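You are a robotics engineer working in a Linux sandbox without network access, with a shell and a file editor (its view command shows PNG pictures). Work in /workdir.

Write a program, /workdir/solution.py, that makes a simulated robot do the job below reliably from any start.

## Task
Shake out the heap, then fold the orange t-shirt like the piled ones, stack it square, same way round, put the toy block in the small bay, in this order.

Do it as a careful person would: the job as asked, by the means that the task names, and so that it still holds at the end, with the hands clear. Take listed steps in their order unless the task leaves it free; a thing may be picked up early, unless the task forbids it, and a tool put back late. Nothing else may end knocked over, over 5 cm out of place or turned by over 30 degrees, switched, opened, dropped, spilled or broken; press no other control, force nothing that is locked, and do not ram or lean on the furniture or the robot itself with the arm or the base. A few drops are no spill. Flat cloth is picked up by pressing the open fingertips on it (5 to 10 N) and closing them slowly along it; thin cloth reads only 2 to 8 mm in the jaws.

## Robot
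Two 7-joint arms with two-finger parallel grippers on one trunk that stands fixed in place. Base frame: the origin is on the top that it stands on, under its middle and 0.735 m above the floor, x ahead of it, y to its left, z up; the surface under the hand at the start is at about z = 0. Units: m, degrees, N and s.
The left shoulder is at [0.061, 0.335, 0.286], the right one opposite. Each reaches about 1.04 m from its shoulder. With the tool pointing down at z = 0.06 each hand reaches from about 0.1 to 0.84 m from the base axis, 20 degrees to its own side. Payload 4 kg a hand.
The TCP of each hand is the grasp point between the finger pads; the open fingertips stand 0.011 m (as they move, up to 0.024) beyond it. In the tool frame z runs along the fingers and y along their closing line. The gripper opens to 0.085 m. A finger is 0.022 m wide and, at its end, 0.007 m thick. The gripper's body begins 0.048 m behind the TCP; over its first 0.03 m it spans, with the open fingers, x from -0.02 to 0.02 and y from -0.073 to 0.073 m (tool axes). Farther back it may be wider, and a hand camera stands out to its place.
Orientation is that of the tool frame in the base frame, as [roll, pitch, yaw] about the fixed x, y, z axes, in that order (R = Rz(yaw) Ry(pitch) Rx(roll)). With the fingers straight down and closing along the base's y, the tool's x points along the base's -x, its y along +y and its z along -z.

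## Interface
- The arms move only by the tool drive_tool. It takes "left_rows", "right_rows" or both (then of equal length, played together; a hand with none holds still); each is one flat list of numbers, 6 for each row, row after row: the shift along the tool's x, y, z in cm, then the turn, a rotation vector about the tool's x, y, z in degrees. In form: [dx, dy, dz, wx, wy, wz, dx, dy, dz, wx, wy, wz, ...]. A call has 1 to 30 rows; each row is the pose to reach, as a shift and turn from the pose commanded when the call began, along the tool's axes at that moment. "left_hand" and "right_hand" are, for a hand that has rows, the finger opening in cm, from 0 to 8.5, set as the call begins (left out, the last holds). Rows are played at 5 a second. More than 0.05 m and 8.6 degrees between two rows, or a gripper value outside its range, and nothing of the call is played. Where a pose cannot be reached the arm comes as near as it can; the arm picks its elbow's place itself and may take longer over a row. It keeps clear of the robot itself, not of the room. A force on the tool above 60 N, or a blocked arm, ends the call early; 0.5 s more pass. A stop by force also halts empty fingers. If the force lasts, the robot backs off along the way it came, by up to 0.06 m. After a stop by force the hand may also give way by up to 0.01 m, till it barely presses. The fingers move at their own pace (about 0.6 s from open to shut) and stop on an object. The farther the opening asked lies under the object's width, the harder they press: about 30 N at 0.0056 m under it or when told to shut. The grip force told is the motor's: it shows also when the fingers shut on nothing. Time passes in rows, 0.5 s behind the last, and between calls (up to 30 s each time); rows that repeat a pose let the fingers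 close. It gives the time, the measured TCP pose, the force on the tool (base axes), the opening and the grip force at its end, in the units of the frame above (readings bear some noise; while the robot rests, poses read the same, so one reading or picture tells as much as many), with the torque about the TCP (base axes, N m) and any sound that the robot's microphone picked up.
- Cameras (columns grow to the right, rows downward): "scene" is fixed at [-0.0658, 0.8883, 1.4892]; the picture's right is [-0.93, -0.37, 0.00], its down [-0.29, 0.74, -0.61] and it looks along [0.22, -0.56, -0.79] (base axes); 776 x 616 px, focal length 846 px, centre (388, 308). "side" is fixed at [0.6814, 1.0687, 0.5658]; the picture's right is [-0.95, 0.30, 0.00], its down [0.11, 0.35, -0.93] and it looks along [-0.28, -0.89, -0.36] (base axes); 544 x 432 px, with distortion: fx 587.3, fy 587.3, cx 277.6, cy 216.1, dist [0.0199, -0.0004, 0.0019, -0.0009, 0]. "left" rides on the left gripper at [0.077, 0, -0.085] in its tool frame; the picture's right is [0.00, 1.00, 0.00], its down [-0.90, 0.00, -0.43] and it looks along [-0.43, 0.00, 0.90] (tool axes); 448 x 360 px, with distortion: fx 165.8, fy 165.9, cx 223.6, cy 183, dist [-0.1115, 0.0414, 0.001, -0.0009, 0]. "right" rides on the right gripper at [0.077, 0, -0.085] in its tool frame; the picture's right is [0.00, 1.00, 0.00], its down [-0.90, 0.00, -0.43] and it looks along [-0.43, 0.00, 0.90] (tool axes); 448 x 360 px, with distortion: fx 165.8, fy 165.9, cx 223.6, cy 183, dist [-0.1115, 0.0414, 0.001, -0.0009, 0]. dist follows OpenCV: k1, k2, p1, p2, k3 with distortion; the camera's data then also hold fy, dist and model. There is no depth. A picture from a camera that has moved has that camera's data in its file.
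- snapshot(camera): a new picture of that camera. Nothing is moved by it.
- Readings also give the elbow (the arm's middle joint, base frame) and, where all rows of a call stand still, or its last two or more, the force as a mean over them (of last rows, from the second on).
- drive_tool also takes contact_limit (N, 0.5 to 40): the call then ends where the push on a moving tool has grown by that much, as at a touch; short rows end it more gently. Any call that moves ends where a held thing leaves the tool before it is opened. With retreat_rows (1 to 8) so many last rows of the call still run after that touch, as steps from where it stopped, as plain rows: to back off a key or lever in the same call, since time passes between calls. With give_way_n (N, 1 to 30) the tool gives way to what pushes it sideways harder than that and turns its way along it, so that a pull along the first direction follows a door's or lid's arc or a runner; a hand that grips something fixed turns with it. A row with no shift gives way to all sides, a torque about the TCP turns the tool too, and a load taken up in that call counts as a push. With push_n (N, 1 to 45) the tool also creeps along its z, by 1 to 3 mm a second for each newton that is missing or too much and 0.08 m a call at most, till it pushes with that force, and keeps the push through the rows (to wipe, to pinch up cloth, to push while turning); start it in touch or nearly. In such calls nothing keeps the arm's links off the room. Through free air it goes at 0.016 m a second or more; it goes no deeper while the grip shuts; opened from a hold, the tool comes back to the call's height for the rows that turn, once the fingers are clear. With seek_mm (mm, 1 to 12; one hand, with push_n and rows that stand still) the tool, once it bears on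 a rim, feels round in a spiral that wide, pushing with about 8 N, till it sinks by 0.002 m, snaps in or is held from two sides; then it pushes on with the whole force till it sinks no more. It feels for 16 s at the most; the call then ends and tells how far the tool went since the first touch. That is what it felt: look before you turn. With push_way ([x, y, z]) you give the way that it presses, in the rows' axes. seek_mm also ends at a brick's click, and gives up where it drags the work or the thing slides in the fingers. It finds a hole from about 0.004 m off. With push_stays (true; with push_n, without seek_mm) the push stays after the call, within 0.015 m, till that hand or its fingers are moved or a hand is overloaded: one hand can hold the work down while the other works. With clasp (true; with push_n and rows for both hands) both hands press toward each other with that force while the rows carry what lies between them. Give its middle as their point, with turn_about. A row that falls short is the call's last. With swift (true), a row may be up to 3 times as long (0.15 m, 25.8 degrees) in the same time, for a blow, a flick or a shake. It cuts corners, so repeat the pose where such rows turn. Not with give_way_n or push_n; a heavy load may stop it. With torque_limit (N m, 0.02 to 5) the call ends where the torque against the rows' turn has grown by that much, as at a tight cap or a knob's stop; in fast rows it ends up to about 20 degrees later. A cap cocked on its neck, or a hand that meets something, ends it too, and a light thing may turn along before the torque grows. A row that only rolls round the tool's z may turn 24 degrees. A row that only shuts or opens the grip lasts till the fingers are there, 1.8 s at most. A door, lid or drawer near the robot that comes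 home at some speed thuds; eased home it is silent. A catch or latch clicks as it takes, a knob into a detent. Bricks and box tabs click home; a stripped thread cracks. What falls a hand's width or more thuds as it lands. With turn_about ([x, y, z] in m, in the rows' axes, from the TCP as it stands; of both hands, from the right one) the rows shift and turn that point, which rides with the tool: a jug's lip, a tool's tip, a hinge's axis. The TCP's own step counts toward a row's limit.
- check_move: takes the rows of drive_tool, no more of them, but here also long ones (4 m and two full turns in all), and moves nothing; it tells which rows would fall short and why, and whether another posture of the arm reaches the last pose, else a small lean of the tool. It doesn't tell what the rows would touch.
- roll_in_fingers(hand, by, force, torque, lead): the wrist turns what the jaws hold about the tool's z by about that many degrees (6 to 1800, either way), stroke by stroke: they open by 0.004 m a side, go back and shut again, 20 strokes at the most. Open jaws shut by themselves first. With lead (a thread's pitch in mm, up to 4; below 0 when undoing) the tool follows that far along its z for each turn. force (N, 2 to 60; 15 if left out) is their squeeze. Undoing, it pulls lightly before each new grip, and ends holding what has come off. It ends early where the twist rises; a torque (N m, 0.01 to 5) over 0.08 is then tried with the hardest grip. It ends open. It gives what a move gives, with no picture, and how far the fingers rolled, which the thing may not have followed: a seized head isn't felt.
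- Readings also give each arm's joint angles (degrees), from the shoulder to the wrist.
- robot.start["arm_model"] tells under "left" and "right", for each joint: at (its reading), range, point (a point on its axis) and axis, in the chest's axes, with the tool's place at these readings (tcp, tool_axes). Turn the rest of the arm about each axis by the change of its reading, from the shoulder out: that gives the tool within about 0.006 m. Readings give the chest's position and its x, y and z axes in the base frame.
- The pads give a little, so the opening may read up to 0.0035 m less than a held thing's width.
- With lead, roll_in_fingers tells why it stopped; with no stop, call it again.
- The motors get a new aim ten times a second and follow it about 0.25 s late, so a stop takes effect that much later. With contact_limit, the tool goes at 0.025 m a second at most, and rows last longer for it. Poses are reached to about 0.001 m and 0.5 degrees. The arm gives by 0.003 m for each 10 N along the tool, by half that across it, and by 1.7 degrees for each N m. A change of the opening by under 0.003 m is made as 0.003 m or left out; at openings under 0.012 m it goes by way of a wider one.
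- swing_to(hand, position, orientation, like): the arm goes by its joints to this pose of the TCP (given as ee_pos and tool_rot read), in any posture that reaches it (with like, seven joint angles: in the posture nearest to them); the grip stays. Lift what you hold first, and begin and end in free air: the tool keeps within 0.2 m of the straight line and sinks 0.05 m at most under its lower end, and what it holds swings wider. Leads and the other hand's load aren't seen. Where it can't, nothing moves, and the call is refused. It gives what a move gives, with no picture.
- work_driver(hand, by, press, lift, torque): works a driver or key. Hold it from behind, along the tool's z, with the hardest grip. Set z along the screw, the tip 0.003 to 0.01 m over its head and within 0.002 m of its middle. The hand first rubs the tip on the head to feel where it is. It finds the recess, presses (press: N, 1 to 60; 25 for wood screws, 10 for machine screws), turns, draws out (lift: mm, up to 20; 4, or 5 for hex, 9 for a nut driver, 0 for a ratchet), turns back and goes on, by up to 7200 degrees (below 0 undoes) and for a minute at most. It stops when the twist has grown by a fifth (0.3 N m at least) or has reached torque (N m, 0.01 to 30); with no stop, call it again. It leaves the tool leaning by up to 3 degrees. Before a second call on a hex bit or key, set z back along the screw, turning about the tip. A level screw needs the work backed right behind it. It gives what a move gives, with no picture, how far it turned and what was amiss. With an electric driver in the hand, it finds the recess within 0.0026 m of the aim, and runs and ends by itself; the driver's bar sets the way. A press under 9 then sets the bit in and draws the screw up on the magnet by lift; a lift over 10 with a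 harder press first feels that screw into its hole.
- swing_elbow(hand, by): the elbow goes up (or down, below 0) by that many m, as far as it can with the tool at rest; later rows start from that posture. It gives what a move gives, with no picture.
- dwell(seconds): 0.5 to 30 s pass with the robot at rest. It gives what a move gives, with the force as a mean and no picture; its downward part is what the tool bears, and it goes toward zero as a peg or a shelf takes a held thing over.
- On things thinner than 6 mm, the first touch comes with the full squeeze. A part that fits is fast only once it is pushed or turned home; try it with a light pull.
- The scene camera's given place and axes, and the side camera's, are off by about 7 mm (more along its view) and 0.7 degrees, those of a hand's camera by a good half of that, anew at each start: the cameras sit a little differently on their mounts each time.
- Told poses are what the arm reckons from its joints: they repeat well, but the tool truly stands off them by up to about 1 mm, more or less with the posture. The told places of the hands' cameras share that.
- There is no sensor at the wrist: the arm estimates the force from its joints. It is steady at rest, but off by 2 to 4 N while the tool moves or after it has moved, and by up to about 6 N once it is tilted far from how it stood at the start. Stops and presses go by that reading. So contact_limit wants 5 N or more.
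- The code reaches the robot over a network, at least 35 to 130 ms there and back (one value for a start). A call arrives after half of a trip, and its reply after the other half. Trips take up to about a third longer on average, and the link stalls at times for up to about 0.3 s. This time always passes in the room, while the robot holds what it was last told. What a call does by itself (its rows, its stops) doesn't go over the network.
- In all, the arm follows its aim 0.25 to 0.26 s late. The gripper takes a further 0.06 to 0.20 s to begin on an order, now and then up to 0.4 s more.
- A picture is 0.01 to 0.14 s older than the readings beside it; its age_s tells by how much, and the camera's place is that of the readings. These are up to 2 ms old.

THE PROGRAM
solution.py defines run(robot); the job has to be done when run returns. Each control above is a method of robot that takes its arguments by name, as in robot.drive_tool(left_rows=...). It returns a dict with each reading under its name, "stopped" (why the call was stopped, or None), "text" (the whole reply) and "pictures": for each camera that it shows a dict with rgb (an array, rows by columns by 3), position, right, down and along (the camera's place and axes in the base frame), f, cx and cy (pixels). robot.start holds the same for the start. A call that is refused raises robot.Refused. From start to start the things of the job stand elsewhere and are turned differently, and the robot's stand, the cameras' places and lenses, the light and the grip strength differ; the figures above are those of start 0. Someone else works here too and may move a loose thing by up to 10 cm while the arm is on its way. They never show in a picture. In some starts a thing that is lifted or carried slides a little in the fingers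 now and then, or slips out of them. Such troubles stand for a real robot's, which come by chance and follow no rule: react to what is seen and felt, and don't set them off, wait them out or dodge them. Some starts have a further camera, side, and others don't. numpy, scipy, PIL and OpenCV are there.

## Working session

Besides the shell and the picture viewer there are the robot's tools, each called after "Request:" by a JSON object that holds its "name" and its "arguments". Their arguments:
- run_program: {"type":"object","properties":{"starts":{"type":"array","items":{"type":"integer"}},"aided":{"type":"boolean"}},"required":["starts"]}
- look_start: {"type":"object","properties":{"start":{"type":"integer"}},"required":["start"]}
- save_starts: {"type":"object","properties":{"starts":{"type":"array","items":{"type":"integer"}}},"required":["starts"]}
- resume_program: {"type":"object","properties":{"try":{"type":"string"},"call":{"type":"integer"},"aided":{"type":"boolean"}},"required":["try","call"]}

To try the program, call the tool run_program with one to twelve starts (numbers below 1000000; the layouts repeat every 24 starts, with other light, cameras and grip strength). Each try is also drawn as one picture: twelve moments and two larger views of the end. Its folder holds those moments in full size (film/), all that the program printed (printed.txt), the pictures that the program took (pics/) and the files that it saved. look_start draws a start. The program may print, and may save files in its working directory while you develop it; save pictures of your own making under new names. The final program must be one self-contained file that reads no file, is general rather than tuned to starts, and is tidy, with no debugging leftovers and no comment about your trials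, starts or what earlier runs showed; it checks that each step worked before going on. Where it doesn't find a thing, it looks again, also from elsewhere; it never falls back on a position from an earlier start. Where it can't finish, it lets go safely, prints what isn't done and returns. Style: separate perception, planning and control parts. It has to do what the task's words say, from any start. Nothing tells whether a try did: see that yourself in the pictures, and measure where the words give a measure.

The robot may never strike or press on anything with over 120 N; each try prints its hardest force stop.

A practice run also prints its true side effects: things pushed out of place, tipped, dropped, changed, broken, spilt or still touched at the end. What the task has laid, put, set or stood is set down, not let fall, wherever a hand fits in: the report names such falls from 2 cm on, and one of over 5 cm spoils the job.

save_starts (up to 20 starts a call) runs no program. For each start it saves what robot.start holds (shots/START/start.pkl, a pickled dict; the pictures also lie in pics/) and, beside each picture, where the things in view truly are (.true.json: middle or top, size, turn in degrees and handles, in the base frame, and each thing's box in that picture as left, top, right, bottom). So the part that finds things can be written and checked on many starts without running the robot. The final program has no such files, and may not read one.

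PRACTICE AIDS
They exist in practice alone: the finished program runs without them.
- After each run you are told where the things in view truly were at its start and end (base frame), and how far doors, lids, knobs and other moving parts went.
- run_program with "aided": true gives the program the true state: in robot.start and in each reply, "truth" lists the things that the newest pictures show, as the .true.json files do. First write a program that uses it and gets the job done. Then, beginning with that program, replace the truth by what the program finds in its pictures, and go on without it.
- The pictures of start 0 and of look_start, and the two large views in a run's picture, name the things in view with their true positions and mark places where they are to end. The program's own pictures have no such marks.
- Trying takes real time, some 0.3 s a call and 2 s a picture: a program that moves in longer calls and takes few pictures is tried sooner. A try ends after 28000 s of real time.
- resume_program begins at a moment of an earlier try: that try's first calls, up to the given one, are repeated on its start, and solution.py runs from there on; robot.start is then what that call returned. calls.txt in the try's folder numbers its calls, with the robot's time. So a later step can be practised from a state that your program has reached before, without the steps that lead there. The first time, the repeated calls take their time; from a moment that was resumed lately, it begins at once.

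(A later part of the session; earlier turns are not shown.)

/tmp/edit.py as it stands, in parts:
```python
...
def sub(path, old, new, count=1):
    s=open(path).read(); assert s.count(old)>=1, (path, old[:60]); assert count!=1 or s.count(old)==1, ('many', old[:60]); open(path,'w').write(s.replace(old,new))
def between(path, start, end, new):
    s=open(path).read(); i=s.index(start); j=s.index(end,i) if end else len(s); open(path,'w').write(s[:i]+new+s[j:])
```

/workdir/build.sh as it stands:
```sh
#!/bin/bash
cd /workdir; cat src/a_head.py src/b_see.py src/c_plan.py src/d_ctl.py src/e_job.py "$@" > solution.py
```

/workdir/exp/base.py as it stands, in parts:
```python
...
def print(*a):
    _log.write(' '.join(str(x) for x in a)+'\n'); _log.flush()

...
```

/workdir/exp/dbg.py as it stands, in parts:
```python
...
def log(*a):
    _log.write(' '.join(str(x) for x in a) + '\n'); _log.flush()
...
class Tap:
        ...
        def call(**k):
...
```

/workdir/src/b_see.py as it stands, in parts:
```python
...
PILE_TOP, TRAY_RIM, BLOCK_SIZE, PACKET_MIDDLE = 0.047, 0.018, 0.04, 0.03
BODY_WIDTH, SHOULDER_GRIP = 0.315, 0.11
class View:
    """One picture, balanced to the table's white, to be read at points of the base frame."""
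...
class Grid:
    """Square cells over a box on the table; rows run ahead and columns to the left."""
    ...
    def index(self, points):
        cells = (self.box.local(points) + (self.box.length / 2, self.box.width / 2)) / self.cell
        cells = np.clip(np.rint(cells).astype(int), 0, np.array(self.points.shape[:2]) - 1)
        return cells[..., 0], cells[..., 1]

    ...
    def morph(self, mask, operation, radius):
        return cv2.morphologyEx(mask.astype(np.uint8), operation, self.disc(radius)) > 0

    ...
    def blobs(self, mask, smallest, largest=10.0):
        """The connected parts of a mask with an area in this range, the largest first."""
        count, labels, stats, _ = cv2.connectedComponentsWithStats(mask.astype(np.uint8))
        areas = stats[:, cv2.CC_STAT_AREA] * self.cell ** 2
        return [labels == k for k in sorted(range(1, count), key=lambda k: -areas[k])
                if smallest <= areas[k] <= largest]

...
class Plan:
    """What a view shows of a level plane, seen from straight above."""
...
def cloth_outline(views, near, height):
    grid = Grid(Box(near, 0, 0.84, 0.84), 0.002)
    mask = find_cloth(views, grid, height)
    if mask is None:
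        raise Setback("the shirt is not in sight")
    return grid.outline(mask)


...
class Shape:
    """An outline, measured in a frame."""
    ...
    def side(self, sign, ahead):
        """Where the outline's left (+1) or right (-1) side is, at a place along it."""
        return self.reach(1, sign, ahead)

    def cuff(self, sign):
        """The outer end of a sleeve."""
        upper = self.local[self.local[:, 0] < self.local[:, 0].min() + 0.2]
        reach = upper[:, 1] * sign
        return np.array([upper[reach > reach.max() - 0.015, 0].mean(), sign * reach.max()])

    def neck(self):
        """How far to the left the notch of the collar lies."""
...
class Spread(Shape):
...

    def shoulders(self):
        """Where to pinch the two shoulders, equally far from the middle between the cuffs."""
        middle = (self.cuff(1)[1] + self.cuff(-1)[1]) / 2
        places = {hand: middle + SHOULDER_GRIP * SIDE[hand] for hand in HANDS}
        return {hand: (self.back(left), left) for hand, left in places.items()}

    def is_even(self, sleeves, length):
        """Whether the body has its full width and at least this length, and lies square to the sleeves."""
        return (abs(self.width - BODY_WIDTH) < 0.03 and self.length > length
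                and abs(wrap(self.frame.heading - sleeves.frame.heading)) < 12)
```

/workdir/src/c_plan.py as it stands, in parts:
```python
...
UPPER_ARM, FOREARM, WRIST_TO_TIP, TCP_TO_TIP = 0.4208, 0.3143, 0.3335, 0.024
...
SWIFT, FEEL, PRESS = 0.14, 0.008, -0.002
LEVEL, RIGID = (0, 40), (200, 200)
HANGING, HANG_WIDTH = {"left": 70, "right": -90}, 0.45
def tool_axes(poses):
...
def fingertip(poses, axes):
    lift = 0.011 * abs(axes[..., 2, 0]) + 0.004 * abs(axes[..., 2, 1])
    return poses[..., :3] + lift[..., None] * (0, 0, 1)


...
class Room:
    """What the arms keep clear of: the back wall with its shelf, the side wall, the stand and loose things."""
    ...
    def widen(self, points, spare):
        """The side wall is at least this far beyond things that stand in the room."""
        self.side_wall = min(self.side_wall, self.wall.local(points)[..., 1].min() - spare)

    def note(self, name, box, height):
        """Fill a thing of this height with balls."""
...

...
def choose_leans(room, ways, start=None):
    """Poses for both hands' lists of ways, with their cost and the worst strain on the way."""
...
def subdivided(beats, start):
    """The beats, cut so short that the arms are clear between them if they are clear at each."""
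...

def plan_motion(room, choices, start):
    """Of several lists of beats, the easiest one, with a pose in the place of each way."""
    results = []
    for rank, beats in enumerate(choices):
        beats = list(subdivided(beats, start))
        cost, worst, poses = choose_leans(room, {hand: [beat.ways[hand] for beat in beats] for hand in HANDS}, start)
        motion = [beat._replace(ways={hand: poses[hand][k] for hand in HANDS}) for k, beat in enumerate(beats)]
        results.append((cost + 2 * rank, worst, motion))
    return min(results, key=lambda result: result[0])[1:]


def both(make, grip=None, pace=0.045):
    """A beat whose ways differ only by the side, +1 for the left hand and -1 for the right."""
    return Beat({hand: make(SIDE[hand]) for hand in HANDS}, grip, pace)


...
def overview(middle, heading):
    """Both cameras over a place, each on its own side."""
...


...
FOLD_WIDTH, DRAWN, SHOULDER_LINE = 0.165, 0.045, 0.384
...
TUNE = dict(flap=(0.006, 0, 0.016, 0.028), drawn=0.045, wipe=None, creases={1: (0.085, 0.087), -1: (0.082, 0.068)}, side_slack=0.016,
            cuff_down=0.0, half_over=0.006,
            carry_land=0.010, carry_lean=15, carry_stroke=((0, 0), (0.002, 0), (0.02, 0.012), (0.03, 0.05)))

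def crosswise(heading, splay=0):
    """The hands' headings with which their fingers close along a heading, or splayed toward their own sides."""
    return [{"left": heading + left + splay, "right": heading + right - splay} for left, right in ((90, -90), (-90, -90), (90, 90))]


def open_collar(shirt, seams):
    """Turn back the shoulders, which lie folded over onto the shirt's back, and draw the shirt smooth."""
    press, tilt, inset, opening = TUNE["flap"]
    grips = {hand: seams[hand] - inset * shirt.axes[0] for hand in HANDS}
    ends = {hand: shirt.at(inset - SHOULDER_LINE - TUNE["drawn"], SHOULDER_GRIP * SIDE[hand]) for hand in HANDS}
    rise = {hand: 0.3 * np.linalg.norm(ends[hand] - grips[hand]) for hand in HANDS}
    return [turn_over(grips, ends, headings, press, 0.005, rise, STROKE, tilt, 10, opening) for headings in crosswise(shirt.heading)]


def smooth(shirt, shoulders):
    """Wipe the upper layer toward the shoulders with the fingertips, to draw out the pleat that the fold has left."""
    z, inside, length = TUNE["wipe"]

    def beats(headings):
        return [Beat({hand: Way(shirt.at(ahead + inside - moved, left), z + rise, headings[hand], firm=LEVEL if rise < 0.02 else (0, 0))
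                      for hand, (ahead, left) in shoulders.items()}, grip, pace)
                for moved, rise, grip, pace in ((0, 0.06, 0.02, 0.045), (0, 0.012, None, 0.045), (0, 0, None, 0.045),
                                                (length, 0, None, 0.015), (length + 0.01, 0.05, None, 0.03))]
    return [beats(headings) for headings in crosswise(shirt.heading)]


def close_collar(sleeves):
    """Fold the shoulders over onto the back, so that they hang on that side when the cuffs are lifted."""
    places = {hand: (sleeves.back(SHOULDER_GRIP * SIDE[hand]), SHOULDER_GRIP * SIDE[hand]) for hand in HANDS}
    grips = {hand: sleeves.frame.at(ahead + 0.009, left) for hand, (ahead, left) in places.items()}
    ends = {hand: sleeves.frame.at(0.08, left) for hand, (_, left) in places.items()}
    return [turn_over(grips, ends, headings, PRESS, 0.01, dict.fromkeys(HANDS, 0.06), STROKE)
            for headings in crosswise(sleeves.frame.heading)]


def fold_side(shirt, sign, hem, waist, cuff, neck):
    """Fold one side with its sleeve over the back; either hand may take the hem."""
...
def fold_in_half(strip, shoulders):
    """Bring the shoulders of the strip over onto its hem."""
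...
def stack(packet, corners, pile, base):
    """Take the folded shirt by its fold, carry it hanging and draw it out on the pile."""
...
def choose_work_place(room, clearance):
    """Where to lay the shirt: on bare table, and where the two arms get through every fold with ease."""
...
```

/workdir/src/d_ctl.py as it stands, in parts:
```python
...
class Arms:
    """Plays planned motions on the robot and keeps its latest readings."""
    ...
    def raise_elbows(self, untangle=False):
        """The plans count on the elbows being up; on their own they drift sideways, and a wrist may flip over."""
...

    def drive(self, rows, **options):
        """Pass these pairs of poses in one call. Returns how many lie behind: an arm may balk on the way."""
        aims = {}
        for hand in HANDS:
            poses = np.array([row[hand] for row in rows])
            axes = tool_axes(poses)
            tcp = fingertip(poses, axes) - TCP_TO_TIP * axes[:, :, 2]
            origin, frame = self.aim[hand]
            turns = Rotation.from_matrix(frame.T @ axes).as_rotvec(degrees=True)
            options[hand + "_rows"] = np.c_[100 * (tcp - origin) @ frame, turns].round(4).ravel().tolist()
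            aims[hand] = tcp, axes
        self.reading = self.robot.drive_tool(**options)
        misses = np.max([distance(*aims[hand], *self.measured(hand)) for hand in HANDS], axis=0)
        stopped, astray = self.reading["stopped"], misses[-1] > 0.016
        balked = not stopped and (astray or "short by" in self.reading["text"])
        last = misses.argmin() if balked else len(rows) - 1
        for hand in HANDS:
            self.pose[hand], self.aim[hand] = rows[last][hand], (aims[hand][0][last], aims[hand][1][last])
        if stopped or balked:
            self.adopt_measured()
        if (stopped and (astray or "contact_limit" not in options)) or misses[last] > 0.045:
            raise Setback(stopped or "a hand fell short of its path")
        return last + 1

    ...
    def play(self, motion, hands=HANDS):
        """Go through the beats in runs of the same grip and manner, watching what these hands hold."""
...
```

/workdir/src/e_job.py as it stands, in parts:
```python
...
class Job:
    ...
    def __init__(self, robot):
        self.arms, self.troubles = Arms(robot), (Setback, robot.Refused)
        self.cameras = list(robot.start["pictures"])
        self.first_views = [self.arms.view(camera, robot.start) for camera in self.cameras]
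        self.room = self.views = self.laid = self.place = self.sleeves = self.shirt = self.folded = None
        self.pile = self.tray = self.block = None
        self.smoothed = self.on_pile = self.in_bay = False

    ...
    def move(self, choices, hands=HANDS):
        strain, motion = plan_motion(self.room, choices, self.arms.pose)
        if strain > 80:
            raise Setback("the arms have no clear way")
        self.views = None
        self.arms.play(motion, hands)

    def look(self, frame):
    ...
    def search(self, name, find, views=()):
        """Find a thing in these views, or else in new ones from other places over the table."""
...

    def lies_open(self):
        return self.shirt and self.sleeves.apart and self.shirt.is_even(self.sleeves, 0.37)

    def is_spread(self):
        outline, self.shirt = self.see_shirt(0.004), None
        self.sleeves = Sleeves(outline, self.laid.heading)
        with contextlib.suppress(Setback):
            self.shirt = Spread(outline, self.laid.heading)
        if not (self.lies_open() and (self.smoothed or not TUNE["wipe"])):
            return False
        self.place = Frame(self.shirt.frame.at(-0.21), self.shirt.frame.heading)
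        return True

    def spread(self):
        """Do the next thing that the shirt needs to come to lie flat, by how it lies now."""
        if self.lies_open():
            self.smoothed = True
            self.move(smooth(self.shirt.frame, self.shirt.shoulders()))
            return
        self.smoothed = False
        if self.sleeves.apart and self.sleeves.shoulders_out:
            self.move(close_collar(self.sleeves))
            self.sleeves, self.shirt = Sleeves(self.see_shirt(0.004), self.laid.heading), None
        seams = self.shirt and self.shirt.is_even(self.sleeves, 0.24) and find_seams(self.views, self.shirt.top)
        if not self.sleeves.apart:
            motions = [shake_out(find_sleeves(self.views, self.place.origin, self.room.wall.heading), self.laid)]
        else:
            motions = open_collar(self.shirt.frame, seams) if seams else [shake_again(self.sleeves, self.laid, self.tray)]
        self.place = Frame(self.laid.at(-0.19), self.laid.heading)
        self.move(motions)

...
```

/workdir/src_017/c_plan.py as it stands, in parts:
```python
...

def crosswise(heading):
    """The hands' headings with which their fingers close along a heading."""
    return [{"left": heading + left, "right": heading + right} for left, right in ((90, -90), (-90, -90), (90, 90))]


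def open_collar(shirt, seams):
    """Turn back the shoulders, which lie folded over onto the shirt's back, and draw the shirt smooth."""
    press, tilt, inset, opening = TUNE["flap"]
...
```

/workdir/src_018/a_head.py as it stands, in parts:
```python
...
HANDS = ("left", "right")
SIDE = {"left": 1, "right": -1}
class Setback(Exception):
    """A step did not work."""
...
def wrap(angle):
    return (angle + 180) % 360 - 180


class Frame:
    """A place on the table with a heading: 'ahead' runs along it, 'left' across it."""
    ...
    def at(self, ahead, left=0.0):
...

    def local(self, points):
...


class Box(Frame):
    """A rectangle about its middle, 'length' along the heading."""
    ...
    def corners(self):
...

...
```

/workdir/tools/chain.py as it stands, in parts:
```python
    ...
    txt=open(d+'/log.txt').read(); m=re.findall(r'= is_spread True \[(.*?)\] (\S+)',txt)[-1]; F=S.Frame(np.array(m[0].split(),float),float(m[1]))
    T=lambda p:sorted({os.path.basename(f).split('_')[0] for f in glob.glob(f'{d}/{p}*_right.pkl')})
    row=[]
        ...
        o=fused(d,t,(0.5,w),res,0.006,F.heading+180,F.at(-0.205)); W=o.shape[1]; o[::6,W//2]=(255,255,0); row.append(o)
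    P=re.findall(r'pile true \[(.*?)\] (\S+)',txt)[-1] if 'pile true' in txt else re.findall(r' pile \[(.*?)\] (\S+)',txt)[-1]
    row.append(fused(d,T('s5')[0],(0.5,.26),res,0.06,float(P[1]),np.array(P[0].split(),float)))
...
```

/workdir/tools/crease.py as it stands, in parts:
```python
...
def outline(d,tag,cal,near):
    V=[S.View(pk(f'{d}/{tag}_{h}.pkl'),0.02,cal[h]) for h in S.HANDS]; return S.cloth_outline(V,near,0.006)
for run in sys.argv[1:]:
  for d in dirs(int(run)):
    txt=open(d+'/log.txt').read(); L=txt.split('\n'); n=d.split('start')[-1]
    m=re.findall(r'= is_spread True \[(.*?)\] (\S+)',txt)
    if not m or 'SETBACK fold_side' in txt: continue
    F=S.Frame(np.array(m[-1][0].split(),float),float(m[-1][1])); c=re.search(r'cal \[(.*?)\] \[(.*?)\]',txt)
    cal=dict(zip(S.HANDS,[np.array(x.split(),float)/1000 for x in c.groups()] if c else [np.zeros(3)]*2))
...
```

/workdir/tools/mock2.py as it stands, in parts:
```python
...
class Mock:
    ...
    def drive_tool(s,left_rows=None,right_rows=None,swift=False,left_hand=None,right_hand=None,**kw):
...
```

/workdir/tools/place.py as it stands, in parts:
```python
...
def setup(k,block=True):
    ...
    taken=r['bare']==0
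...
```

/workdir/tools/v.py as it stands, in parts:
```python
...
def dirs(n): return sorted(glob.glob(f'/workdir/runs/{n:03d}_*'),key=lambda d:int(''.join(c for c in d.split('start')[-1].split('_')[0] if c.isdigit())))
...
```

```bash
cd /workdir && cat > tools/collar.py <<'EOF'
"""python -m tools.collar RUN..: what predicts where the collar ends up"""
from tools.s import *
from tools.stages import fused
import re,ast
S=mod(); R=[]
def V(d,tag,cal,hands=S.HANDS): return [S.View(pk(f'{d}/{tag}_{h}.pkl'),0.02,cal[h]) for h in hands]
def sun(v,box,z):
    g=S.Grid(box,0.002); p=S.Plan(v,g,z); m=g.morph((p.red<0.2)&(p.light>0.6),cv2.MORPH_OPEN,0.006); b=g.blobs(m,0.0005,0.003)
    return g.points[b[0]].mean(0) if b else np.full(2,np.nan)
def front_collar(v,P,z):
    g=S.Grid(S.Box(P.at(0.05),P.heading,0.13,0.24),0.001); light=np.log(S.Plan(v,g,z).light); dark=np.clip(cv2.GaussianBlur(light,(0,0),5)-cv2.GaussianBlur(light,(0,0),1),-.05,.05)
    x=np.linspace(-.04,.04,33); a,l,c,s=np.meshgrid(np.arange(0.025,0.09,0.001),np.arange(-.05,.05,.002),(8,11,14),(-.2,-.1,0,.1,.2),indexing='ij')
    pts=np.stack([a[...,None]+c[...,None]*x*x+s[...,None]*x,l[...,None]+x+0*a[...,None]],-1)@P.axes+P.origin; sc=dark[g.index(pts)].mean(-1); k=np.unravel_index(sc.argmax(),sc.shape)
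    return l[k]-s[k]/(2*c[k])*0.5,a[k]
for run in sys.argv[1:]:
  for d in dirs(int(run)):
    txt=open(d+'/log.txt').read(); n=d.split('start')[-1]
    m=re.findall(r'= is_spread True \[(.*?)\] (\S+)',txt)
    if not m or 'SETBACK fold' in txt or not os.path.exists(d+'/s5_right.pkl'): continue
    F=S.Frame(np.array(m[-1][0].split(),float),float(m[-1][1])); c=re.search(r'cal \[(.*?)\] \[(.*?)\]',txt)
    cal=dict(zip(S.HANDS,[np.array(x.split(),float)/1000 for x in c.groups()] if c else [np.zeros(3)]*2))
    T=lambda p:sorted({os.path.basename(f).split('_')[0] for f in glob.glob(f'{d}/{p}*_right.pkl')})
    a=S.Shape(S.cloth_outline(V(d,T('s1')[-1],cal),F.at(-.2),0.004),F); b=S.Shape(S.cloth_outline(V(d,T('s3')[-1],cal),F.at(-.2),0.006),F)
    P=re.findall(r'pile true \[(.*?)\] (\S+)',txt)
    if not P: continue
    P=S.Frame(np.array(P[-1][0].split(),float),float(P[-1][1])); v=V(d,'s5',cal,['right']); o=S.Shape(S.cloth_outline(v,P.origin,0.065),P)
    mid=lambda s,x:(s.side(1,x)+s.side(-1,x))/2; wid=lambda s,x:s.side(1,x)-s.side(-1,x)
    col,ca=front_collar(v[0],P,0.07); sn=P.local(sun(v[0],S.Box(P.origin,P.heading,.14,.13),0.07))
    row=1000*np.array([col-mid(o,.06),sn[1]-mid(o,-.02),a.neck(),(a.cuff(1)[1]+a.cuff(-1)[1])/2,mid(a,-.22),mid(b,-.33),mid(b,-.22),mid(b,-.05),wid(b,-.33),wid(b,-.22),wid(b,-.05),wid(o,.06),wid(o,-.07),mid(o,.06)-mid(o,-.07)])
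    R.append(row); print(n,' '.join('%4.0f'%x for x in row))
print('     col  sun neck cuff body  s33  s22  s05  w33  w22  w05 wtop wfold skew')
R=np.array(R); R=R[np.isfinite(R).all(1)]; np.save('/tmp/R.npy',R); print('mean',' '.join('%4.0f'%x for x in R.mean(0))); print('sd  ',' '.join('%4.0f'%x for x in R.std(0)))
def fit(y,xs):
    A=np.c_[R[:,xs],np.ones(len(R))]; k=np.linalg.lstsq(A,R[:,y],rcond=None)[0]; print(y,xs,k.round(2),'res %.1f'%(R[:,y]-A@k).std())
for xs in ([5],[5,2],[5,3],[5,6],[5,4],[5,2,3,4,6]): fit(0,xs)
for xs in ([6],[6,2],[6,3],[6,4]): fit(1,xs)
fit(11,[8]); fit(11,[8,9]); fit(11,[8,9,10]); fit(12,[9]); fit(13,[5,6,7])
EOF
python -m tools.collar 14 17 19
```

```text
911  -20   -8   15    4  -28   -2    0   12  139  140  139  177  152    2
922   11   -1   15   16    1   28   19    7  156  158  151  191  160   -2
1009   -3   -7   16   16   17   28   13    7  149  124  113  145  142   -1
1077   18   11   26    9  -13   11    8    8  154  154  126  199  154   -5
1106   -1    0    8   11   -4   13    9   19  145  140  141  185  147   -3
1142   15    5   16   17   28   22   15   11  156  148  132  195  167   -4
1465    7    5   -4    2    1    9    4    3  147  158  157  187  165   -0
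1490    6    1   -1    8    2    9    4    1  150  156  152  187  162   -3
1516  -27  -14   17   11    5   24   15   -1  156  163  150  183  164    3
1568    2   -6   11   -1   -1   29   21    7  164  171  165  209  172   -5
1618  -34  -18   13    3    4   23   15   11  142  153  147  203  171   -1
1671  -12  -16   24    8    1   35   25   13  139  149  157  202  160   -7
1697    4    2   -2    7    2   19    9   -1  147  154  160  192  160    1
1724    6    4   -3    1    1    4    1   -1  143  150  152  204  163   -8
2074    6    7   10    4    3  -16  -17  -14  149  160  164  186  177   -2
2096    6   13    3    1    3   -2   -7   -2  147  159  168  199  166  -22
2131   -2    4   12    8    2   26   19    9  134  150  152  190  162   -6
2187  -28  -11    6    3    3   21   17    3  144  181  174  201  188  -11
2213   26    7   10    2    3    7    5   -2  168  192  184  219  197   -3
2244  -30  -19   13    2   -2   21   23   11  134  182  172  180  185  -13
     col  sun neck cuff body  s33  s22  s05  w33  w22  w05 wtop wfold skew
mean   -2   -2   10    7    1   15   10    5  148  157  153  192  166   -4
sd     17   10    8    5   10   13   10    7    9   15   17   15   13    6
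0 [5] [-0.39  3.63] res 15.9
0 [5, 2] [-0.36 -0.12  4.39] res 15.9
0 [5, 3] [-0.57  1.1  -0.76] res 15.0
0 [5, 6] [ 0.91 -1.67 -0.04] res 15.0
0 [5, 4] [-0.53  0.52  5.1 ] res 15.1
0 [5, 2, 3, 4, 6] [ 0.07 -0.18  0.86  0.21 -0.78  0.21] res 14.4
1 [6] [-0.59  3.78] res 7.4
1 [6, 2] [-0.56 -0.07  4.3 ] res 7.4
1 [6, 3] [-0.64  0.38  1.82] res 7.1
1 [6, 4] [-0.61  0.17  3.83] res 7.2
11 [8] [  0.54 111.76] res 13.9
11 [8, 9] [ 0.24  0.55 70.22] res 11.5
11 [8, 9, 10] [ 0.39  0.13  0.41 50.03] res 11.0
12 [9] [ 0.8  39.76] res 4.9
13 [5, 6, 7] [ 0.41 -0.52  0.13 -6.14] res 5.3
```

```bash
cd /workdir && cat tools/flap2.py | head -30; for d in runs/017_* runs/019_*; do n=${d##*start}; python - "$d" <<'EOF'
import sys,re
L=open(sys.argv[1]+'/log.txt').read().split('\n'); idx=[i for i,l in enumerate(L) if re.match(r'\w+ strain',l)]+[len(L)]
row=[sys.argv[1].split('start')[-1]]
for a,b in zip(idx,idx[1:]):
    t=L[a].split()[0]
    if t in('heap','again','close'): row.append(t)
    if t=='flap':
        seg=L[a:b]; row.append('flap')
        for i,l in enumerate(seg):
            if "_hand': 0" in l: row.append('(%s)'%' '.join('%d/%.0fN'%(1e4*float(re.search(r' w (\S+)',x)[1]),float(re.findall(r'\[([^\]]*)\]',x)[1].split(',')[2])) for x in seg[i+1:i+3]))
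    for l in L[a:b]:
        if l.startswith('= is_spread'): m=re.search(r'len (\S+)',l); row.append(l.split()[2][0]+(m[1] if m else ''))
print(*row)
EOF
done
```

```text
"""python -m tools.flap2 RUN starts: before and after the collar is opened"""
from tools.s import *
from tools.stages import fused
import re,ast
S=mod()
def events(d):
    L=open(d+'/log.txt').read().split('\n'); name=None; out=[]; tag=None; truth=None
    for k,l in enumerate(L):
        if ' snap ' in l: name=l.split()[-1].split('_')[0]
        if l.startswith('  truth'):
            m=re.match(r'  truth (\[.*?\]) (\[\[.*?\]\]) (\[.*?\]) ',l); truth=[np.array(ast.literal_eval(x)) for x in m.groups()]
        if l.startswith('= is_spread'): out.append(dict(line=l,name=name,truth=truth,tag=None,grips=[]))
        if ' strain ' in l and out and l.split()[0] in ('flap','draw'): out[-1]['tag']=l.split()[0]
        if re.search(r"_hand': 0[,}]",l) and 'drive_tool' in l and out: out[-1]['grips']=[(np.array(ast.literal_eval(re.search(r'\[.*?\]',q)[0])),float(re.search(r'w (\S+)',q)[1])) for q in L[k+1:k+3]] if not out[-1].get('done') else out[-1]['grips']
        if l.startswith('= spread') and out: out[-1]['done']=True
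    return out
if __name__=='__main__':
  ims=[];lab=[];res=0.0011
  for a in sys.argv[1:]:
    d=glob.glob(f'/workdir/runs/*_start{a}')[-1]; E=events(d); i=next(i for i,e in enumerate(E) if e['tag']=='flap'); row=[]
    for e,c in ((E[i],-0.23),(E[i+1],-0.31)):
        m=re.search(r'\[(.*?)\] (\S+)',e['line']); F=S.Frame(np.array(m[1].split(),float),float(m[2])); G=S.Frame(F.at(c),F.heading)
        o=fused(d,e['name'],(0.19,0.52),res,0.005,F.heading,G.origin); H,W=o.shape[:2]
        for q,col in [(e['truth'][2],(0,255,0))]+[(q,(255,255,0)) for q in e['truth'][1][2:]]+[(g[0],(255,0,0)) for g in e['grips'] if e is E[i]]:
            x,y=G.local(q); cv2.circle(o,(int(W/2-y/res),int(H/2-x/res)),4,col,1,cv2.LINE_AA)
        row.append(o)
    ims.append(np.hstack(row)); lab.append(a+' %.1f/%.1f'%tuple(1000*g[1] for g in E[i]['grips']))
  cv2.imwrite('out/a.png',mont(ims,2,1.0,lab))
1447 F0.138 heap F0.282 flap (32/2N 32/1N) T0.400
1465 F0.141 heap F0.276 flap (20/2N 20/1N) T0.383
1490 F0.133 heap F0.285 flap (23/1N 28/0N) T0.385
1516 F0.132 heap F0.276 flap (33/2N 33/3N) T0.394
1542 F0.141 heap F0.277 flap (22/1N 33/0N) T0.400
1568 F0.138 heap F0.275 flap (0/2N 41/2N) (32/5N 41/2N) T0.397
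1607 F0.127 heap F0.270 flap (45/4N 25/2N) T0.393
1618 F0.123 heap F0.283 flap (17/3N 27/1N) T0.399
1645 F0.153 heap F0.280 flap (25/4N 25/0N) T0.384
1671 F0.184 heap F0.289 flap (27/4N 36/1N) T0.390
1697 F0.137 heap F0.282 flap (0/2N 32/4N) (84/4N 32/4N) F0.299 flap (27/3N 60/5N) T0.398
1724 F0.135 heap F0.273 flap (32/4N 35/2N) T0.400
2023 F0.158 heap F0.273 flap (23/1N 36/2N) T0.400
2063 F0.136 heap F0.281 flap (20/2N 28/2N) F0.391 T0.393
2074 F0.135 heap F0.279 flap (52/2N 44/3N) F0.393 T0.399
2096 F0.143 heap F0.285 flap (20/4N 28/0N) T0.398
2131 F0.129 heap F0.279 flap (23/1N 23/0N) F0.386 T0.392
2158 F0.134 heap F0.288 flap (28/1N 28/0N) F0.397 T0.402
2160 F0.132 heap F0.283 flap (37/2N 37/2N) T0.391
2187 F0.135 heap F0.281 flap (23/1N 28/2N) F0.391 T0.395
2213 F0.137 heap F0.287 flap (23/2N 23/2N) F0.402 T0.408
2244 F0.160 heap F0.281 flap (27/3N 53/3N) F0.326 close close close F0.272 flap (0/0N 34/2N) (23/4N 34/2N) T0.388
2270 F0.138 heap F0.287 flap (22/2N 37/-1N) F0.389 T0.393
2297 F0.140 heap F0.278 flap (23/3N 27/1N) F0.388 T0.389
```

```bash
cd /workdir && grep -rl check_move runs/*/calls.txt exp tools 2>/dev/null | head; grep -rh -A3 check_move runs/*/log.txt runs/*/printed.txt 2>/dev/null | head -10 | cut -c1-400; python -m tools.rooms | cut -c1-100; sed -n 1,200p tools/mock2.py
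```

```text
0 /workdir/runs/019_start2160 ['sv_left.pkl', 'sv_right.pkl', 'svb_right.pkl'] (array([0.344, 0.273]
1 /workdir/runs/017_start1465 ['sv_left.pkl', 'sv_right.pkl', 'svb_right.pkl'] (array([0.371, 0.415]
2 /workdir/runs/017_start1490 ['sv_left.pkl', 'sv_right.pkl', 'svb_right.pkl'] (array([0.294, 0.3  ]
7 /workdir/runs/019_start2023 ['sv_left.pkl', 'sv_right.pkl', 'svb_left.pkl', 'svb_right.pkl', 'svc_
9 /workdir/runs/016_start1281 ['sv_left.pkl', 'sv_right.pkl', 'svb_right.pkl'] (array([0.353, 0.426]
23 /workdir/runs/019_start2063 ['sv_left.pkl', 'sv_right.pkl', 'svb_right.pkl'] (array([0.299, 0.58 
17 /workdir/runs/019_start2297 ['sv_left.pkl', 'sv_right.pkl', 'svb_right.pkl'] (array([0.331, 0.239
10 /workdir/runs/019_start2074 ['sv_left.pkl', 'sv_right.pkl', 'svb_right.pkl'] (array([0.363, 0.562
5 /workdir/runs/019_start2213 ['sv_left.pkl', 'sv_right.pkl', 'svb_right.pkl'] (array([0.371, 0.343]
12 /workdir/runs/019_start2244 ['sv_left.pkl', 'sv_right.pkl', 'svb_right.pkl'] (array([0.383, 0.41 
20 /workdir/runs/017_start1724 ['sv_left.pkl', 'sv_right.pkl', 'svb_right.pkl'] (array([0.382, 0.286
21 /workdir/runs/016_start1437 ['sv_left.pkl', 'sv_right.pkl', 'svb_right.pkl'] (array([0.36 , 0.396
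13 /workdir/runs/018_start1957 ['sv_left.pkl', 'sv_right.pkl', 'svb_right.pkl'] (array([0.388, 0.256
14 /workdir/runs/019_start2270 ['sv_left.pkl', 'sv_right.pkl', 'svb_right.pkl'] (array([0.314, 0.391
16 /workdir/runs/016_start1384 ['sv_left.pkl', 'sv_right.pkl', 'svb_right.pkl'] (array([0.362, 0.554
3 /workdir/runs/019_start2187 ['sv_left.pkl', 'sv_right.pkl', 'svb_right.pkl'] (array([0.386, 0.463]
11 /workdir/runs/016_start1307 ['sv_left.pkl', 'sv_right.pkl', 'svb_right.pkl'] (array([0.381, 0.45 
18 /workdir/runs/016_start1410 ['sv_left.pkl', 'sv_right.pkl', 'svb_right.pkl'] (array([0.35 , 0.316
4 /workdir/runs/018_start1900 ['sv_left.pkl', 'sv_right.pkl', 'svb_right.pkl'] (array([0.387, 0.433]
6 /workdir/runs/018_start1854 ['sv_left.pkl', 'sv_right.pkl', 'svb_right.pkl'] (array([0.389, 0.295]
8 /workdir/runs/019_start2096 ['sv_left.pkl', 'sv_right.pkl', 'svb_right.pkl'] (array([0.314, 0.282]
15 /workdir/runs/018_start1935 ['sv_left.pkl', 'sv_right.pkl', 'svb_right.pkl'] (array([0.385, 0.367
19 /workdir/runs/019_start2131 ['sv_left.pkl', 'sv_right.pkl', 'svb_right.pkl'] (array([0.311, 0.285
22 /workdir/runs/019_start2158 ['sv_left.pkl', 'sv_right.pkl', 'svb_right.pkl'] (array([0.377, 0.27 
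"""Kinematic stand-in with crude pictures: catches logic errors before a real try."""
from tools.s import *
from scipy.spatial.transform import Rotation as Rot
import runpy
HN=('left','right')
def fr(o,h):
    h=np.radians(h); A=np.array([[np.cos(h),np.sin(h)],[-np.sin(h),np.cos(h)]]); return lambda P: np.array(o[:2])+np.array(P,float)@A
def rect(l,w,c=0): return [(c+l/2,w/2),(c+l/2,-w/2),(c-l/2,-w/2),(c-l/2,w/2)]
def sym(P): return P+[(a,-b) for a,b in P[::-1]]
class Refused(Exception): pass
class Mock:
    Refused=Refused
    def __init__(s,i):
        s.start=start(i); s.T=truth(i); s.start['truth']=list(s.T.values()); s.t=0; s.stage=0; s.held=False; s.i=i
        s.pose={h:(np.array(s.start[h+'_ee_pos']),Rot.from_euler('xyz',s.start[h+'_tool_rot'],degrees=True).as_matrix()) for h in HN}; s.w=dict.fromkeys(HN,0.085)
        S=mod(); s.wall=S.find_back_wall([S.View(p,0.085 if n in HN else None) for n,p in s.start['pictures'].items()])
        sh=s.T['orange t-shirt']; n=np.array(sh['neck'])-sh['centre']
        s.cloth=fr(sh['centre'],np.degrees(np.arctan2(n[1],n[0])))([(.086,-.096),(.129,-.019),(.08,.05),(0,.08),(-.092,.08),(-.09,0),(-.06,-.07)]); s.cz=0.005
        s.block=np.array(s.T['toy block']['centre'][:2]); s.byaw=s.T['toy block']['yaw']; s.rows=0
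    def reply(s):
        r=dict(s.start); r['time_s']=round(s.t,1); r['text']=''; r['stopped']=None
        for h in HN:
            sh=np.array([.061,.335*(1 if h=='left' else -1),.286]); r[h+'_elbow']=sh+(0,0,.4); r[h+'_joint angles']=[0,30,0,80,0,80,0]
        for h in HN: r[h+'_ee_pos']=s.pose[h][0].round(4); r[h+'_tool_rot']=Rot.from_matrix(s.pose[h][1]).as_euler('xyz',degrees=True); r[h+'_grip_width']=s.w[h]
        return r
    def snapshot(s,camera):
        p=dict(s.start['pictures'][camera])
        if camera in HN:
            t,R=s.pose[camera]; p.update(position=t+R@[.077,0,-.085],right=R@[0,1,0],down=R@[-.9027,0,-.4302],along=R@[-.4302,0,.9027])
            v,u=np.indices((360,448)); K=np.array([[p['f'],0,p['cx']],[0,p['fy'],p['cy']],[0,0,1]])
            xy=cv2.undistortPoints(np.c_[u.ravel(),v.ravel()].astype(float)[:,None],K,np.array(p['dist']))[:,0]
            d=p['along']+xy[:,:1]*p['right']+xy[:,1:]*p['down']; im=np.full((360*448,3),170,np.uint8)
            te=s.T['folded teal t-shirt']; P=fr(te['centre'],te['yaw']+90)
            polys=[(P(rect(.36,.25,-.031)),.018,(120,105,80)),(P(rect(.205,.172)),.04,(45,80,77)),(P(rect(.01,.07,.06)),.047,(38,68,66)),*[(fr(s.block,s.byaw)(rect(.04,.04)),z,(160,112,85)) for z in (.004,.022,.04)],(s.cloth,s.cz,(140,80,43))]+[(q,.005,(105,60,32)) for q in getattr(s,'lines',[])]
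            for k,c in enumerate([(110,45,42),(150,130,60),(50,85,64),(50,72,98)]): polys.append((fr(s.wall.origin,s.wall.heading)(np.array(rect(.05,.06))+(0,.1*k-.15)),.03,c))
            for poly,z,c in polys:
                k=(z-p['position'][2])/np.minimum(d[:,2],-1e-3); X=p['position'][:2]+k[:,None]*d[:,:2]
                m=np.zeros((1200,2000),np.uint8); cv2.fillPoly(m,[np.rint((poly[:,::-1]+(1,.2))*1000).astype(np.int32)],1)
                I=np.rint((X+(.2,1))*1000).astype(int); ok=(I>=0).all(1)&(I<(1200,2000)).all(1); ok[ok]=m[I[ok,0],I[ok,1]]>0; im[ok]=c
            p['rgb']=im.reshape(360,448,3)
        r=s.reply(); r['pictures']={camera:p}; return r
    def tips(s): return [s.pose[h][0]+.024*s.pose[h][1][:,2] for h in HN]
    def release(s):
        a,b=s.tips(); d=a-b; h=np.degrees(np.arctan2(d[1],d[0]))-90; s.stage+=1
        if s.stage==1:
            s.F=fr(fr((a+b)/2,h)([(.287,-.028)])[0],h-4); s.cloth=s.F(sym([(0,.157),(-.21,.157),(-.25,.235),(-.285,.23)])); s.lines=[s.F([(-.18,k*.07),(-.177,k*.07),(-.212,k*.15),(-.215,k*.15)]) for k in (1,-1)]
        if s.stage==2: F0=s.F; s.F=lambda P: F0(np.array(P,float)-(.04,0)); s.lines=[]; s.cloth=s.F(sym([(0,.157),(-.27,.157),(-.28,.21),(-.33,.24),(-.38,.16),(-.426,.055)]))
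        if s.stage==3: s.cloth=s.F([(0,.09),(-.41,.09),(-.426,.05),(-.426,-.055),(-.38,-.16),(-.33,-.24),(-.28,-.21),(-.27,-.157),(0,-.157)])
        if s.stage==4: s.cloth=s.F(sym([(0,.09),(-.405,.09),(-.426,.055)])); s.cz=.008
        if s.stage==5: s.cloth=s.F(sym([(0.015,.055),(0,.09),(-.2,.09)])); s.cz=.015
        if s.stage==6: s.cloth=fr((a+b)/2,h)(rect(.21,.18,.09)); s.cz=.06
    def drive_tool(s,left_rows=None,right_rows=None,swift=False,left_hand=None,right_hand=None,**kw):
        rows={h:np.array(r).reshape(-1,6) for h,r in (('left',left_rows),('right',right_rows)) if r is not None}
        g=dict(left=left_hand,right=right_hand)
        if s.held and any(g[h] for h in HN):
            if s.held=='cloth': s.release()
            else: s.block=s.tips()[HN.index(s.held)][:2]
            s.held=False
        for h in HN:
            if g[h] is not None: s.w[h]=max(g[h]/100,0.003)
        for h,t in zip(HN,s.tips()):
            if g[h] is not None and np.linalg.norm(t[:2]-s.block)<0.02 and t[2]<.04 and g[h]<4: s.held=h; s.w[h]=0.039
        if left_hand==0 and right_hand==0: s.held='cloth'
        for h,r in rows.items():
            assert 1<=len(r)<=30; s.rows+=len(r)/2
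            r=np.r_[np.zeros((1,6)),r]; k=3 if swift else 1
            assert np.linalg.norm(np.diff(r[:,:3],axis=0),axis=1).max()<5*k,'step'
            q=Rot.from_rotvec(r[:,3:],degrees=True); assert np.degrees((q[:-1].inv()*q[1:]).magnitude()).max()<8.6*k,'turn'
            p,R=s.pose[h]; s.pose[h]=(p+R@r[-1,:3]/100,R@q[-1].as_matrix())
        s.t+=0.3+0.2*len(r); return s.reply()
    def dwell(s,seconds): s.t+=seconds; return s.reply()
    def swing_elbow(s,**k): return s.reply()
    def swing_to(s,**k): return s.reply()
def go(k,path='/workdir/solution.py'):
    d=f'/tmp/mock_start{k}'; os.makedirs(d,exist_ok=True); os.chdir(d)
    m=Mock(k%24); runpy.run_path(path)['run'](m); os.chdir('/workdir'); return m
if __name__=='__main__':
    for k in map(int,sys.argv[1:]):
        t=time.time()
        try: m=go(k); err='t=%.0f'%m.t
        except Exception as e:
            import traceback; err=traceback.format_exc()[-500:]
        L=open(f'/tmp/mock_start{k}/log.txt').read().split('\n')
        print(k,[l[l.index('laid'):l.index('pile err')] for l in L if l.startswith('= survey')],' '.join(l.replace(' strain ',':') for l in L if ' strain' in l and float(l.split()[-1])>1.5),[l[:90] for l in L if l.startswith(('SETB','CRASH'))],err,'%.0fs'%(time.time()-t),flush=True)
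```

```bash
cd /workdir && cp -r src src_019 && cat > /tmp/e6.py <<'EOF'
import sys; sys.path.insert(0,'/tmp')
from edit import *
P='/workdir/src/c_plan.py'; D='/workdir/src/d_ctl.py'; J='/workdir/src/e_job.py'; B='/workdir/src/b_see.py'
between(P,'def plan_motion(','def both(','''def plan_motions(room, choices, start):
    """Of several lists of beats, those that are clear, the easiest first, with a pose in the place of each way."""
    results = []
    for rank, beats in enumerate(choices):
        beats = list(subdivided(beats, start))
        cost, worst, poses = choose_leans(room, {hand: [beat.ways[hand] for beat in beats] for hand in HANDS}, start)
        motion = [beat._replace(ways={hand: poses[hand][k] for hand in HANDS}) for k, beat in enumerate(beats)]
        results.append((cost + 2 * rank, worst, motion))
    results.sort(key=lambda result: result[0])
    return [motion for _, worst, motion in results if worst < min(results[0][1] + 15, MOST_STRAIN)]


''')
sub(P,'LEVEL, RIGID = (0, 40), (200, 200)','LEVEL, RIGID, MOST_STRAIN = (0, 40), (200, 200), 80')
between(P,'def crosswise(','def open_collar(','''def crosswise(heading):
    """The hands' headings with which their fingers close along a heading, or nearly so, the best first."""
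    turns = [(90, -90), (70, -90), (90, -70), (50, -90), (90, -50), (-90, -90), (90, 90)]
    return [{"left": heading + left, "right": heading + right} for left, right in turns]


''')
between(P,'def smooth(','def close_collar(','')
between(D,'    def drive(self','        self.reading = self.robot.drive_tool','''    def encode(self, rows):
        """Pairs of poses as the robot's rows, and as each tool's places and axes."""
        arguments, aims = {}, {}
        for hand in HANDS:
            poses = np.array([row[hand] for row in rows])
            axes = tool_axes(poses)
            tcp = fingertip(poses, axes) - TCP_TO_TIP * axes[:, :, 2]
            origin, frame = self.aim[hand]
            turns = Rotation.from_matrix(frame.T @ axes).as_rotvec(degrees=True)
            arguments[hand + "_rows"] = np.c_[100 * (tcp - origin) @ frame, turns].round(4).ravel().tolist()
            aims[hand] = tcp, axes
        return arguments, aims

    def can_follow(self, motion):
        """Whether the robot, by its own reckoning, gets through a motion from where it stands."""
        keys = np.unique(np.linspace(0, len(motion) - 1, 30).round().astype(int))
        with contextlib.suppress(self.robot.Refused):
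            return "short by" not in self.robot.check_move(**self.encode([motion[k].ways for k in keys])[0])["text"]
        return False

    def drive(self, rows, **options):
        """Pass these pairs of poses in one call. Returns how many lie behind: an arm may balk on the way."""
        arguments, aims = self.encode(rows)
''')
sub(D,'self.robot.drive_tool(**options)','self.robot.drive_tool(**arguments, **options)')
sub(J,'''        strain, motion = plan_motion(self.room, choices, self.arms.pose)
        if strain > 80:
            raise Setback("the arms have no clear way")
        self.views = None
        self.arms.play(motion, hands)
''','''        motions = plan_motions(self.room, choices, self.arms.pose)
        if not motions:
            raise Setback("the arms have no clear way")
        self.views = None
        self.arms.play(motions[0], hands)
''')
sub(J,'self.smoothed = self.on_pile','self.on_pile')
between(J,'    def lies_open(','    def is_spread','')
sub(J,'if not (self.lies_open() and (self.smoothed or not TUNE["wipe"])):','if not (self.shirt and self.sleeves.apart and self.shirt.is_even(self.sleeves, 0.37)):')
between(J,'        if self.lies_open():','        if self.sleeves.apart and self.sleeves.shoulders_out','')
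between(B,'    def shoulders(self):','    def is_even(','')
EOF
python /tmp/e6.py && cat > /tmp/mkdry.py <<'EOF'
import sys; sys.path.insert(0,'/workdir')
from tools.place import *
rec={}
for k in sorted(R):
    room,cl,pile,blk=setup(k); room.note('tray',S.Box(*R[k]['tray']),S.TRAY_RIM); t=time.time(); laid=S.choose_work_place(room,cl)
    print(k,laid.origin.round(3),laid.heading,'%.0fs'%(time.time()-t),flush=True)
    f=lambda b:[np.round(b[0],4).tolist(),*map(float,b[1:])]
    rec[k]=dict({n:f(R[k][n]) for n in ('wall','pile','tray','block')},right=R[k]['right'].tolist(),laid=f((laid.origin,laid.heading)))
open('/workdir/exp/rooms.py','w').write('\nROOMS = %r\n'%rec)
EOF
time python /tmp/mkdry.py
```

```text
0 [0.59  0.163] 36.0 24s
1 [ 0.622 -0.025] -30.0 23s
2 [0.57  0.143] 36.0 23s
3 [0.616 0.361] 42.0 23s
4 [0.59  0.303] 36.0 21s
5 [0.622 0.225] 30.0 20s
6 [0.622 0.13 ] 30.0 20s
7 [0.501 0.231] 48.0 22s
8 [0.57  0.183] 36.0 21s
9 [0.64  0.165] 18.0 21s
10 [0.616 0.381] 42.0 20s
11 [0.64  0.165] 18.0 21s
12 [ 0.602 -0.04 ] -30.0 21s
13 [0.61  0.083] 36.0 21s
14 [0.57  0.233] 36.0 21s
15 [0.536 0.221] 42.0 21s
16 [0.601 0.416] 48.0 21s
17 [0.55  0.123] 36.0 22s
18 [0.61  0.223] 36.0 22s
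19 [0.57  0.163] 36.0 21s
20 [0.582 0.005] 30.0 21s
21 [0.64  0.145] 18.0 21s
22 [0.602 0.105] 30.0 21s
23 [0.576 0.436] 42.0 22s
real	8m35.050s
user	6m59.040s
sys	1m35.147s
```

```bash
cd /workdir && python - <<'EOF'
exec(open('exp/rooms.py').read())
for k,r in ROOMS.items(): print(k,r['wall'],r['pile'][:2],r['block'][0])
EOF
cat > exp/dry.py <<'EOF'

import traceback
_log = open('log.txt', 'w')
def log(*a): _log.write(' '.join(str(x) for x in a) + '\n'); _log.flush()
def steps_of(laid, pile):
    shirt = Frame(laid.at(-DRAWN), laid.heading)
    strip, packet = (Box(shirt.at(middle), shirt.heading, length, FOLD_WIDTH) for middle, length in ((-0.205, 0.41), (-0.1, 0.205)))
    seams = {hand: laid.at(-0.195, 0.02 + SHOULDER_GRIP * SIDE[hand]) for hand in HANDS}
    return dict(flap=(laid.at(-0.19), open_collar(laid, seams)),
                **{'side%+d' % s: (shirt.at(-0.21), fold_side(shirt, s, s * BODY_WIDTH / 2, s * BODY_WIDTH / 2, (-0.31, s * 0.235), 0)) for s in (1, -1)},
                half=(shirt.at(-0.21), fold_in_half(strip, {hand: (-0.2, 0.055 * SIDE[hand]) for hand in HANDS})),
                stack=(shirt.at(-0.11), stack(packet, {hand: (-0.1, 0.058 * SIDE[hand]) for hand in HANDS}, pile, 0)))
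def run(robot):
  try:
    arms = Arms(robot); shown = 0
    for k, r in ROOMS.items():
        room = Room(Frame(*r['wall']), r['right']); pile, tray, block = (Box(*r[n]) for n in ('pile', 'tray', 'block')); laid = Frame(*r['laid'])
        room.widen(pile.origin, 0.16); room.widen(tray.corners(), 0.045); room.note('block', block, BLOCK_SIZE); room.note('tray', tray, TRAY_RIM)
        for name, (place, choices) in steps_of(laid, pile).items():
            if name in ('flap', 'stack'):
                arms.play(plan_motions(room, overview(place, laid.heading), arms.pose)[0]); arms.raise_elbows(untangle=True)
            out = []
            for m in plan_motions(room, choices, arms.pose):
                keys = np.unique(np.linspace(0, len(m) - 1, 30).round().astype(int)); g = next(i for i, b in enumerate(m) if b.grip == 0)
                try: text = robot.check_move(**arms.encode([m[i].ways for i in keys])[0])['text']
                except robot.Refused as e: text = 'REFUSED ' + str(e)
                out.append('%d,%d' % tuple(wrap(m[g].ways[h][3] - laid.heading).round() for h in HANDS)); log('   ', k, name, out[-1], len(m), g, repr(text[:900]))
            log(k, name, *out)
  except Exception: log(traceback.format_exc())
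EOF
./build.sh exp/rooms.py exp/dry.py
```

```text
0 [[0.882, -0.195], 0.9] [[0.413, -0.421], 8.9] [0.344, 0.273]
1 [[0.877, -0.026], -0.2] [[0.394, -0.339], 14.1] [0.371, 0.415]
2 [[0.824, -0.189], -0.3] [[0.368, -0.482], 9.9] [0.294, 0.3]
3 [[0.876, -0.039], 0.6] [[0.386, -0.249], 24.0] [0.386, 0.463]
4 [[0.877, -0.036], -0.2] [[0.413, -0.259], 15.5] [0.387, 0.433]
5 [[0.878, -0.079], -0.1] [[0.416, -0.347], -19.2] [0.371, 0.343]
6 [[0.875, -0.15], 0.0] [[0.425, -0.453], 0.3] [0.389, 0.295]
7 [[0.724, 0.163], 45.3] [[0.561, -0.294], 50.8] [0.025, 0.148]
8 [[0.828, -0.169], -0.1] [[0.353, -0.402], 10.7] [0.314, 0.282]
9 [[0.875, -0.041], 0.6] [[0.412, -0.362], 0.5] [0.353, 0.426]
10 [[0.867, 0.066], -0.9] [[0.377, -0.209], 3.5] [0.363, 0.562]
11 [[0.879, -0.043], 0.1] [[0.376, -0.354], -2.7] [0.381, 0.45]
12 [[0.874, -0.067], -0.6] [[0.383, -0.363], -12.2] [0.383, 0.41]
13 [[0.873, -0.24], -0.0] [[0.393, -0.479], -15.6] [0.388, 0.256]
14 [[0.827, -0.09], 0.1] [[0.368, -0.326], -11.4] [0.314, 0.391]
15 [[0.874, -0.102], 0.4] [[0.41, -0.361], 0.2] [0.385, 0.367]
16 [[0.867, 0.06], -2.9] [[0.382, -0.192], 19.4] [0.362, 0.554]
17 [[0.83, -0.23], 1.2] [[0.34, -0.565], -1.5] [0.331, 0.239]
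18 [[0.873, -0.086], 0.5] [[0.443, -0.336], -10.3] [0.35, 0.316]
19 [[0.827, -0.149], 0.4] [[0.351, -0.422], 7.4] [0.311, 0.285]
20 [[0.879, -0.173], 1.0] [[0.431, -0.562], 4.3] [0.382, 0.286]
21 [[0.879, -0.078], -0.3] [[0.371, -0.388], 22.9] [0.36, 0.396]
22 [[0.874, -0.161], 0.1] [[0.408, -0.454], 12.3] [0.377, 0.27]
23 [[0.823, 0.096], -0.3] [[0.337, -0.123], -6.1] [0.299, 0.58]
```

Request:
{"name": "run_program", "arguments": {"starts": [20], "aided": true}}

```text
start 20: the program ran to its end; ended at 237 s after 711 calls; force stops 0; side effects: none; picture: runs/020_start20/film.png
truly, at the start (base frame, m): orange t-shirt middle [0.633, 0.013, 0.032], its own corners (two of the hem, then the upper outer ends) [[0.555, 0.001, 0.001], [0.626, 0.016, 0.001], [0.691, -0.081, 0.001], [0.572, 0.084, 0.001]], the middle of its top edge [0.719, -0.003, 0.005], 20% lying open; toy block middle [0.387, 0.272, 0.02], turned -116.0 degrees; small bay top [0.267, -0.573, 0.005], turned -87.0 degrees; folded teal t-shirt middle [0.437, -0.561, 0.036], turned -86.0 degrees; blue towel middle [0.727, -0.417, 0.01], its own corners [[0.596, -0.601, 0.001], [0.817, -0.64, 0.001], [0.802, -0.189, 0.001], [0.628, -0.227, 0.001]], 59% lying open; folded blue t-shirt middle [0.451, -0.566, 0.015], turned -89.0 degrees; memory tray middle [0.406, -0.566, 0.009], turned -87.0 degrees
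truly, at the end (base frame, m): orange t-shirt middle [0.633, 0.013, 0.032], its own corners (two of the hem, then the upper outer ends) [[0.555, 0.001, 0.001], [0.626, 0.016, 0.001], [0.691, -0.081, 0.001], [0.572, 0.084, 0.001]], the middle of its top edge [0.719, -0.003, 0.005], 20% lying open; toy block middle [0.387, 0.272, 0.02], turned -116.0 degrees; small bay top [0.267, -0.573, 0.005], turned -87.0 degrees
```

```bash
cd /workdir && head -9 runs/020_start20/log.txt | cut -c1-1000; grep -c . runs/020_start20/log.txt; tail -3 runs/020_start20/log.txt | cut -c1-300
```

```text
    0 flap 50,-90 17 6 'every row is in reach'
    0 flap -90,-90 19 8 "left hand would fall short: row 12, 13, 14, 15, 16, 17, 18, 19 (row 12: the arm would meet the robot's body; short by 0.016 m and 108.0 degrees; another posture of the arm reaches the last pose)"
    0 flap 70,-90 17 6 'every row is in reach'
    0 flap 90,-90 17 6 'every row is in reach'
    0 flap 90,-70 17 6 'every row is in reach'
    0 flap 90,-50 17 6 'every row is in reach'
    0 flap 90,90 19 8 'right hand would fall short: row 12, 13 (row 12: joint 6, 7 at its end (1 is at the shoulder); short by 0.001 m and 19.0 degrees; another posture of the arm reaches the last pose)'
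0 flap 50,-90 -90,-90 70,-90 90,-90 90,-70 90,-50 90,90
    0 side+1 0,0 20 9 'every row is in reach'
774
    23 stack -90,-90 30 8 'left hand would fall short: row 5, 6, 8, 14 (row 5: joint 4, 6, 7 at its end (1 is at the shoulder); short by 0.007 m and 38.0 degrees; another posture of the arm reaches the last pose)'
    23 stack 90,90 30 8 'every row is in reach'
23 stack 50,-90 90,-50 90,-90 90,-70 70,-90 -90,-90 90,90
```

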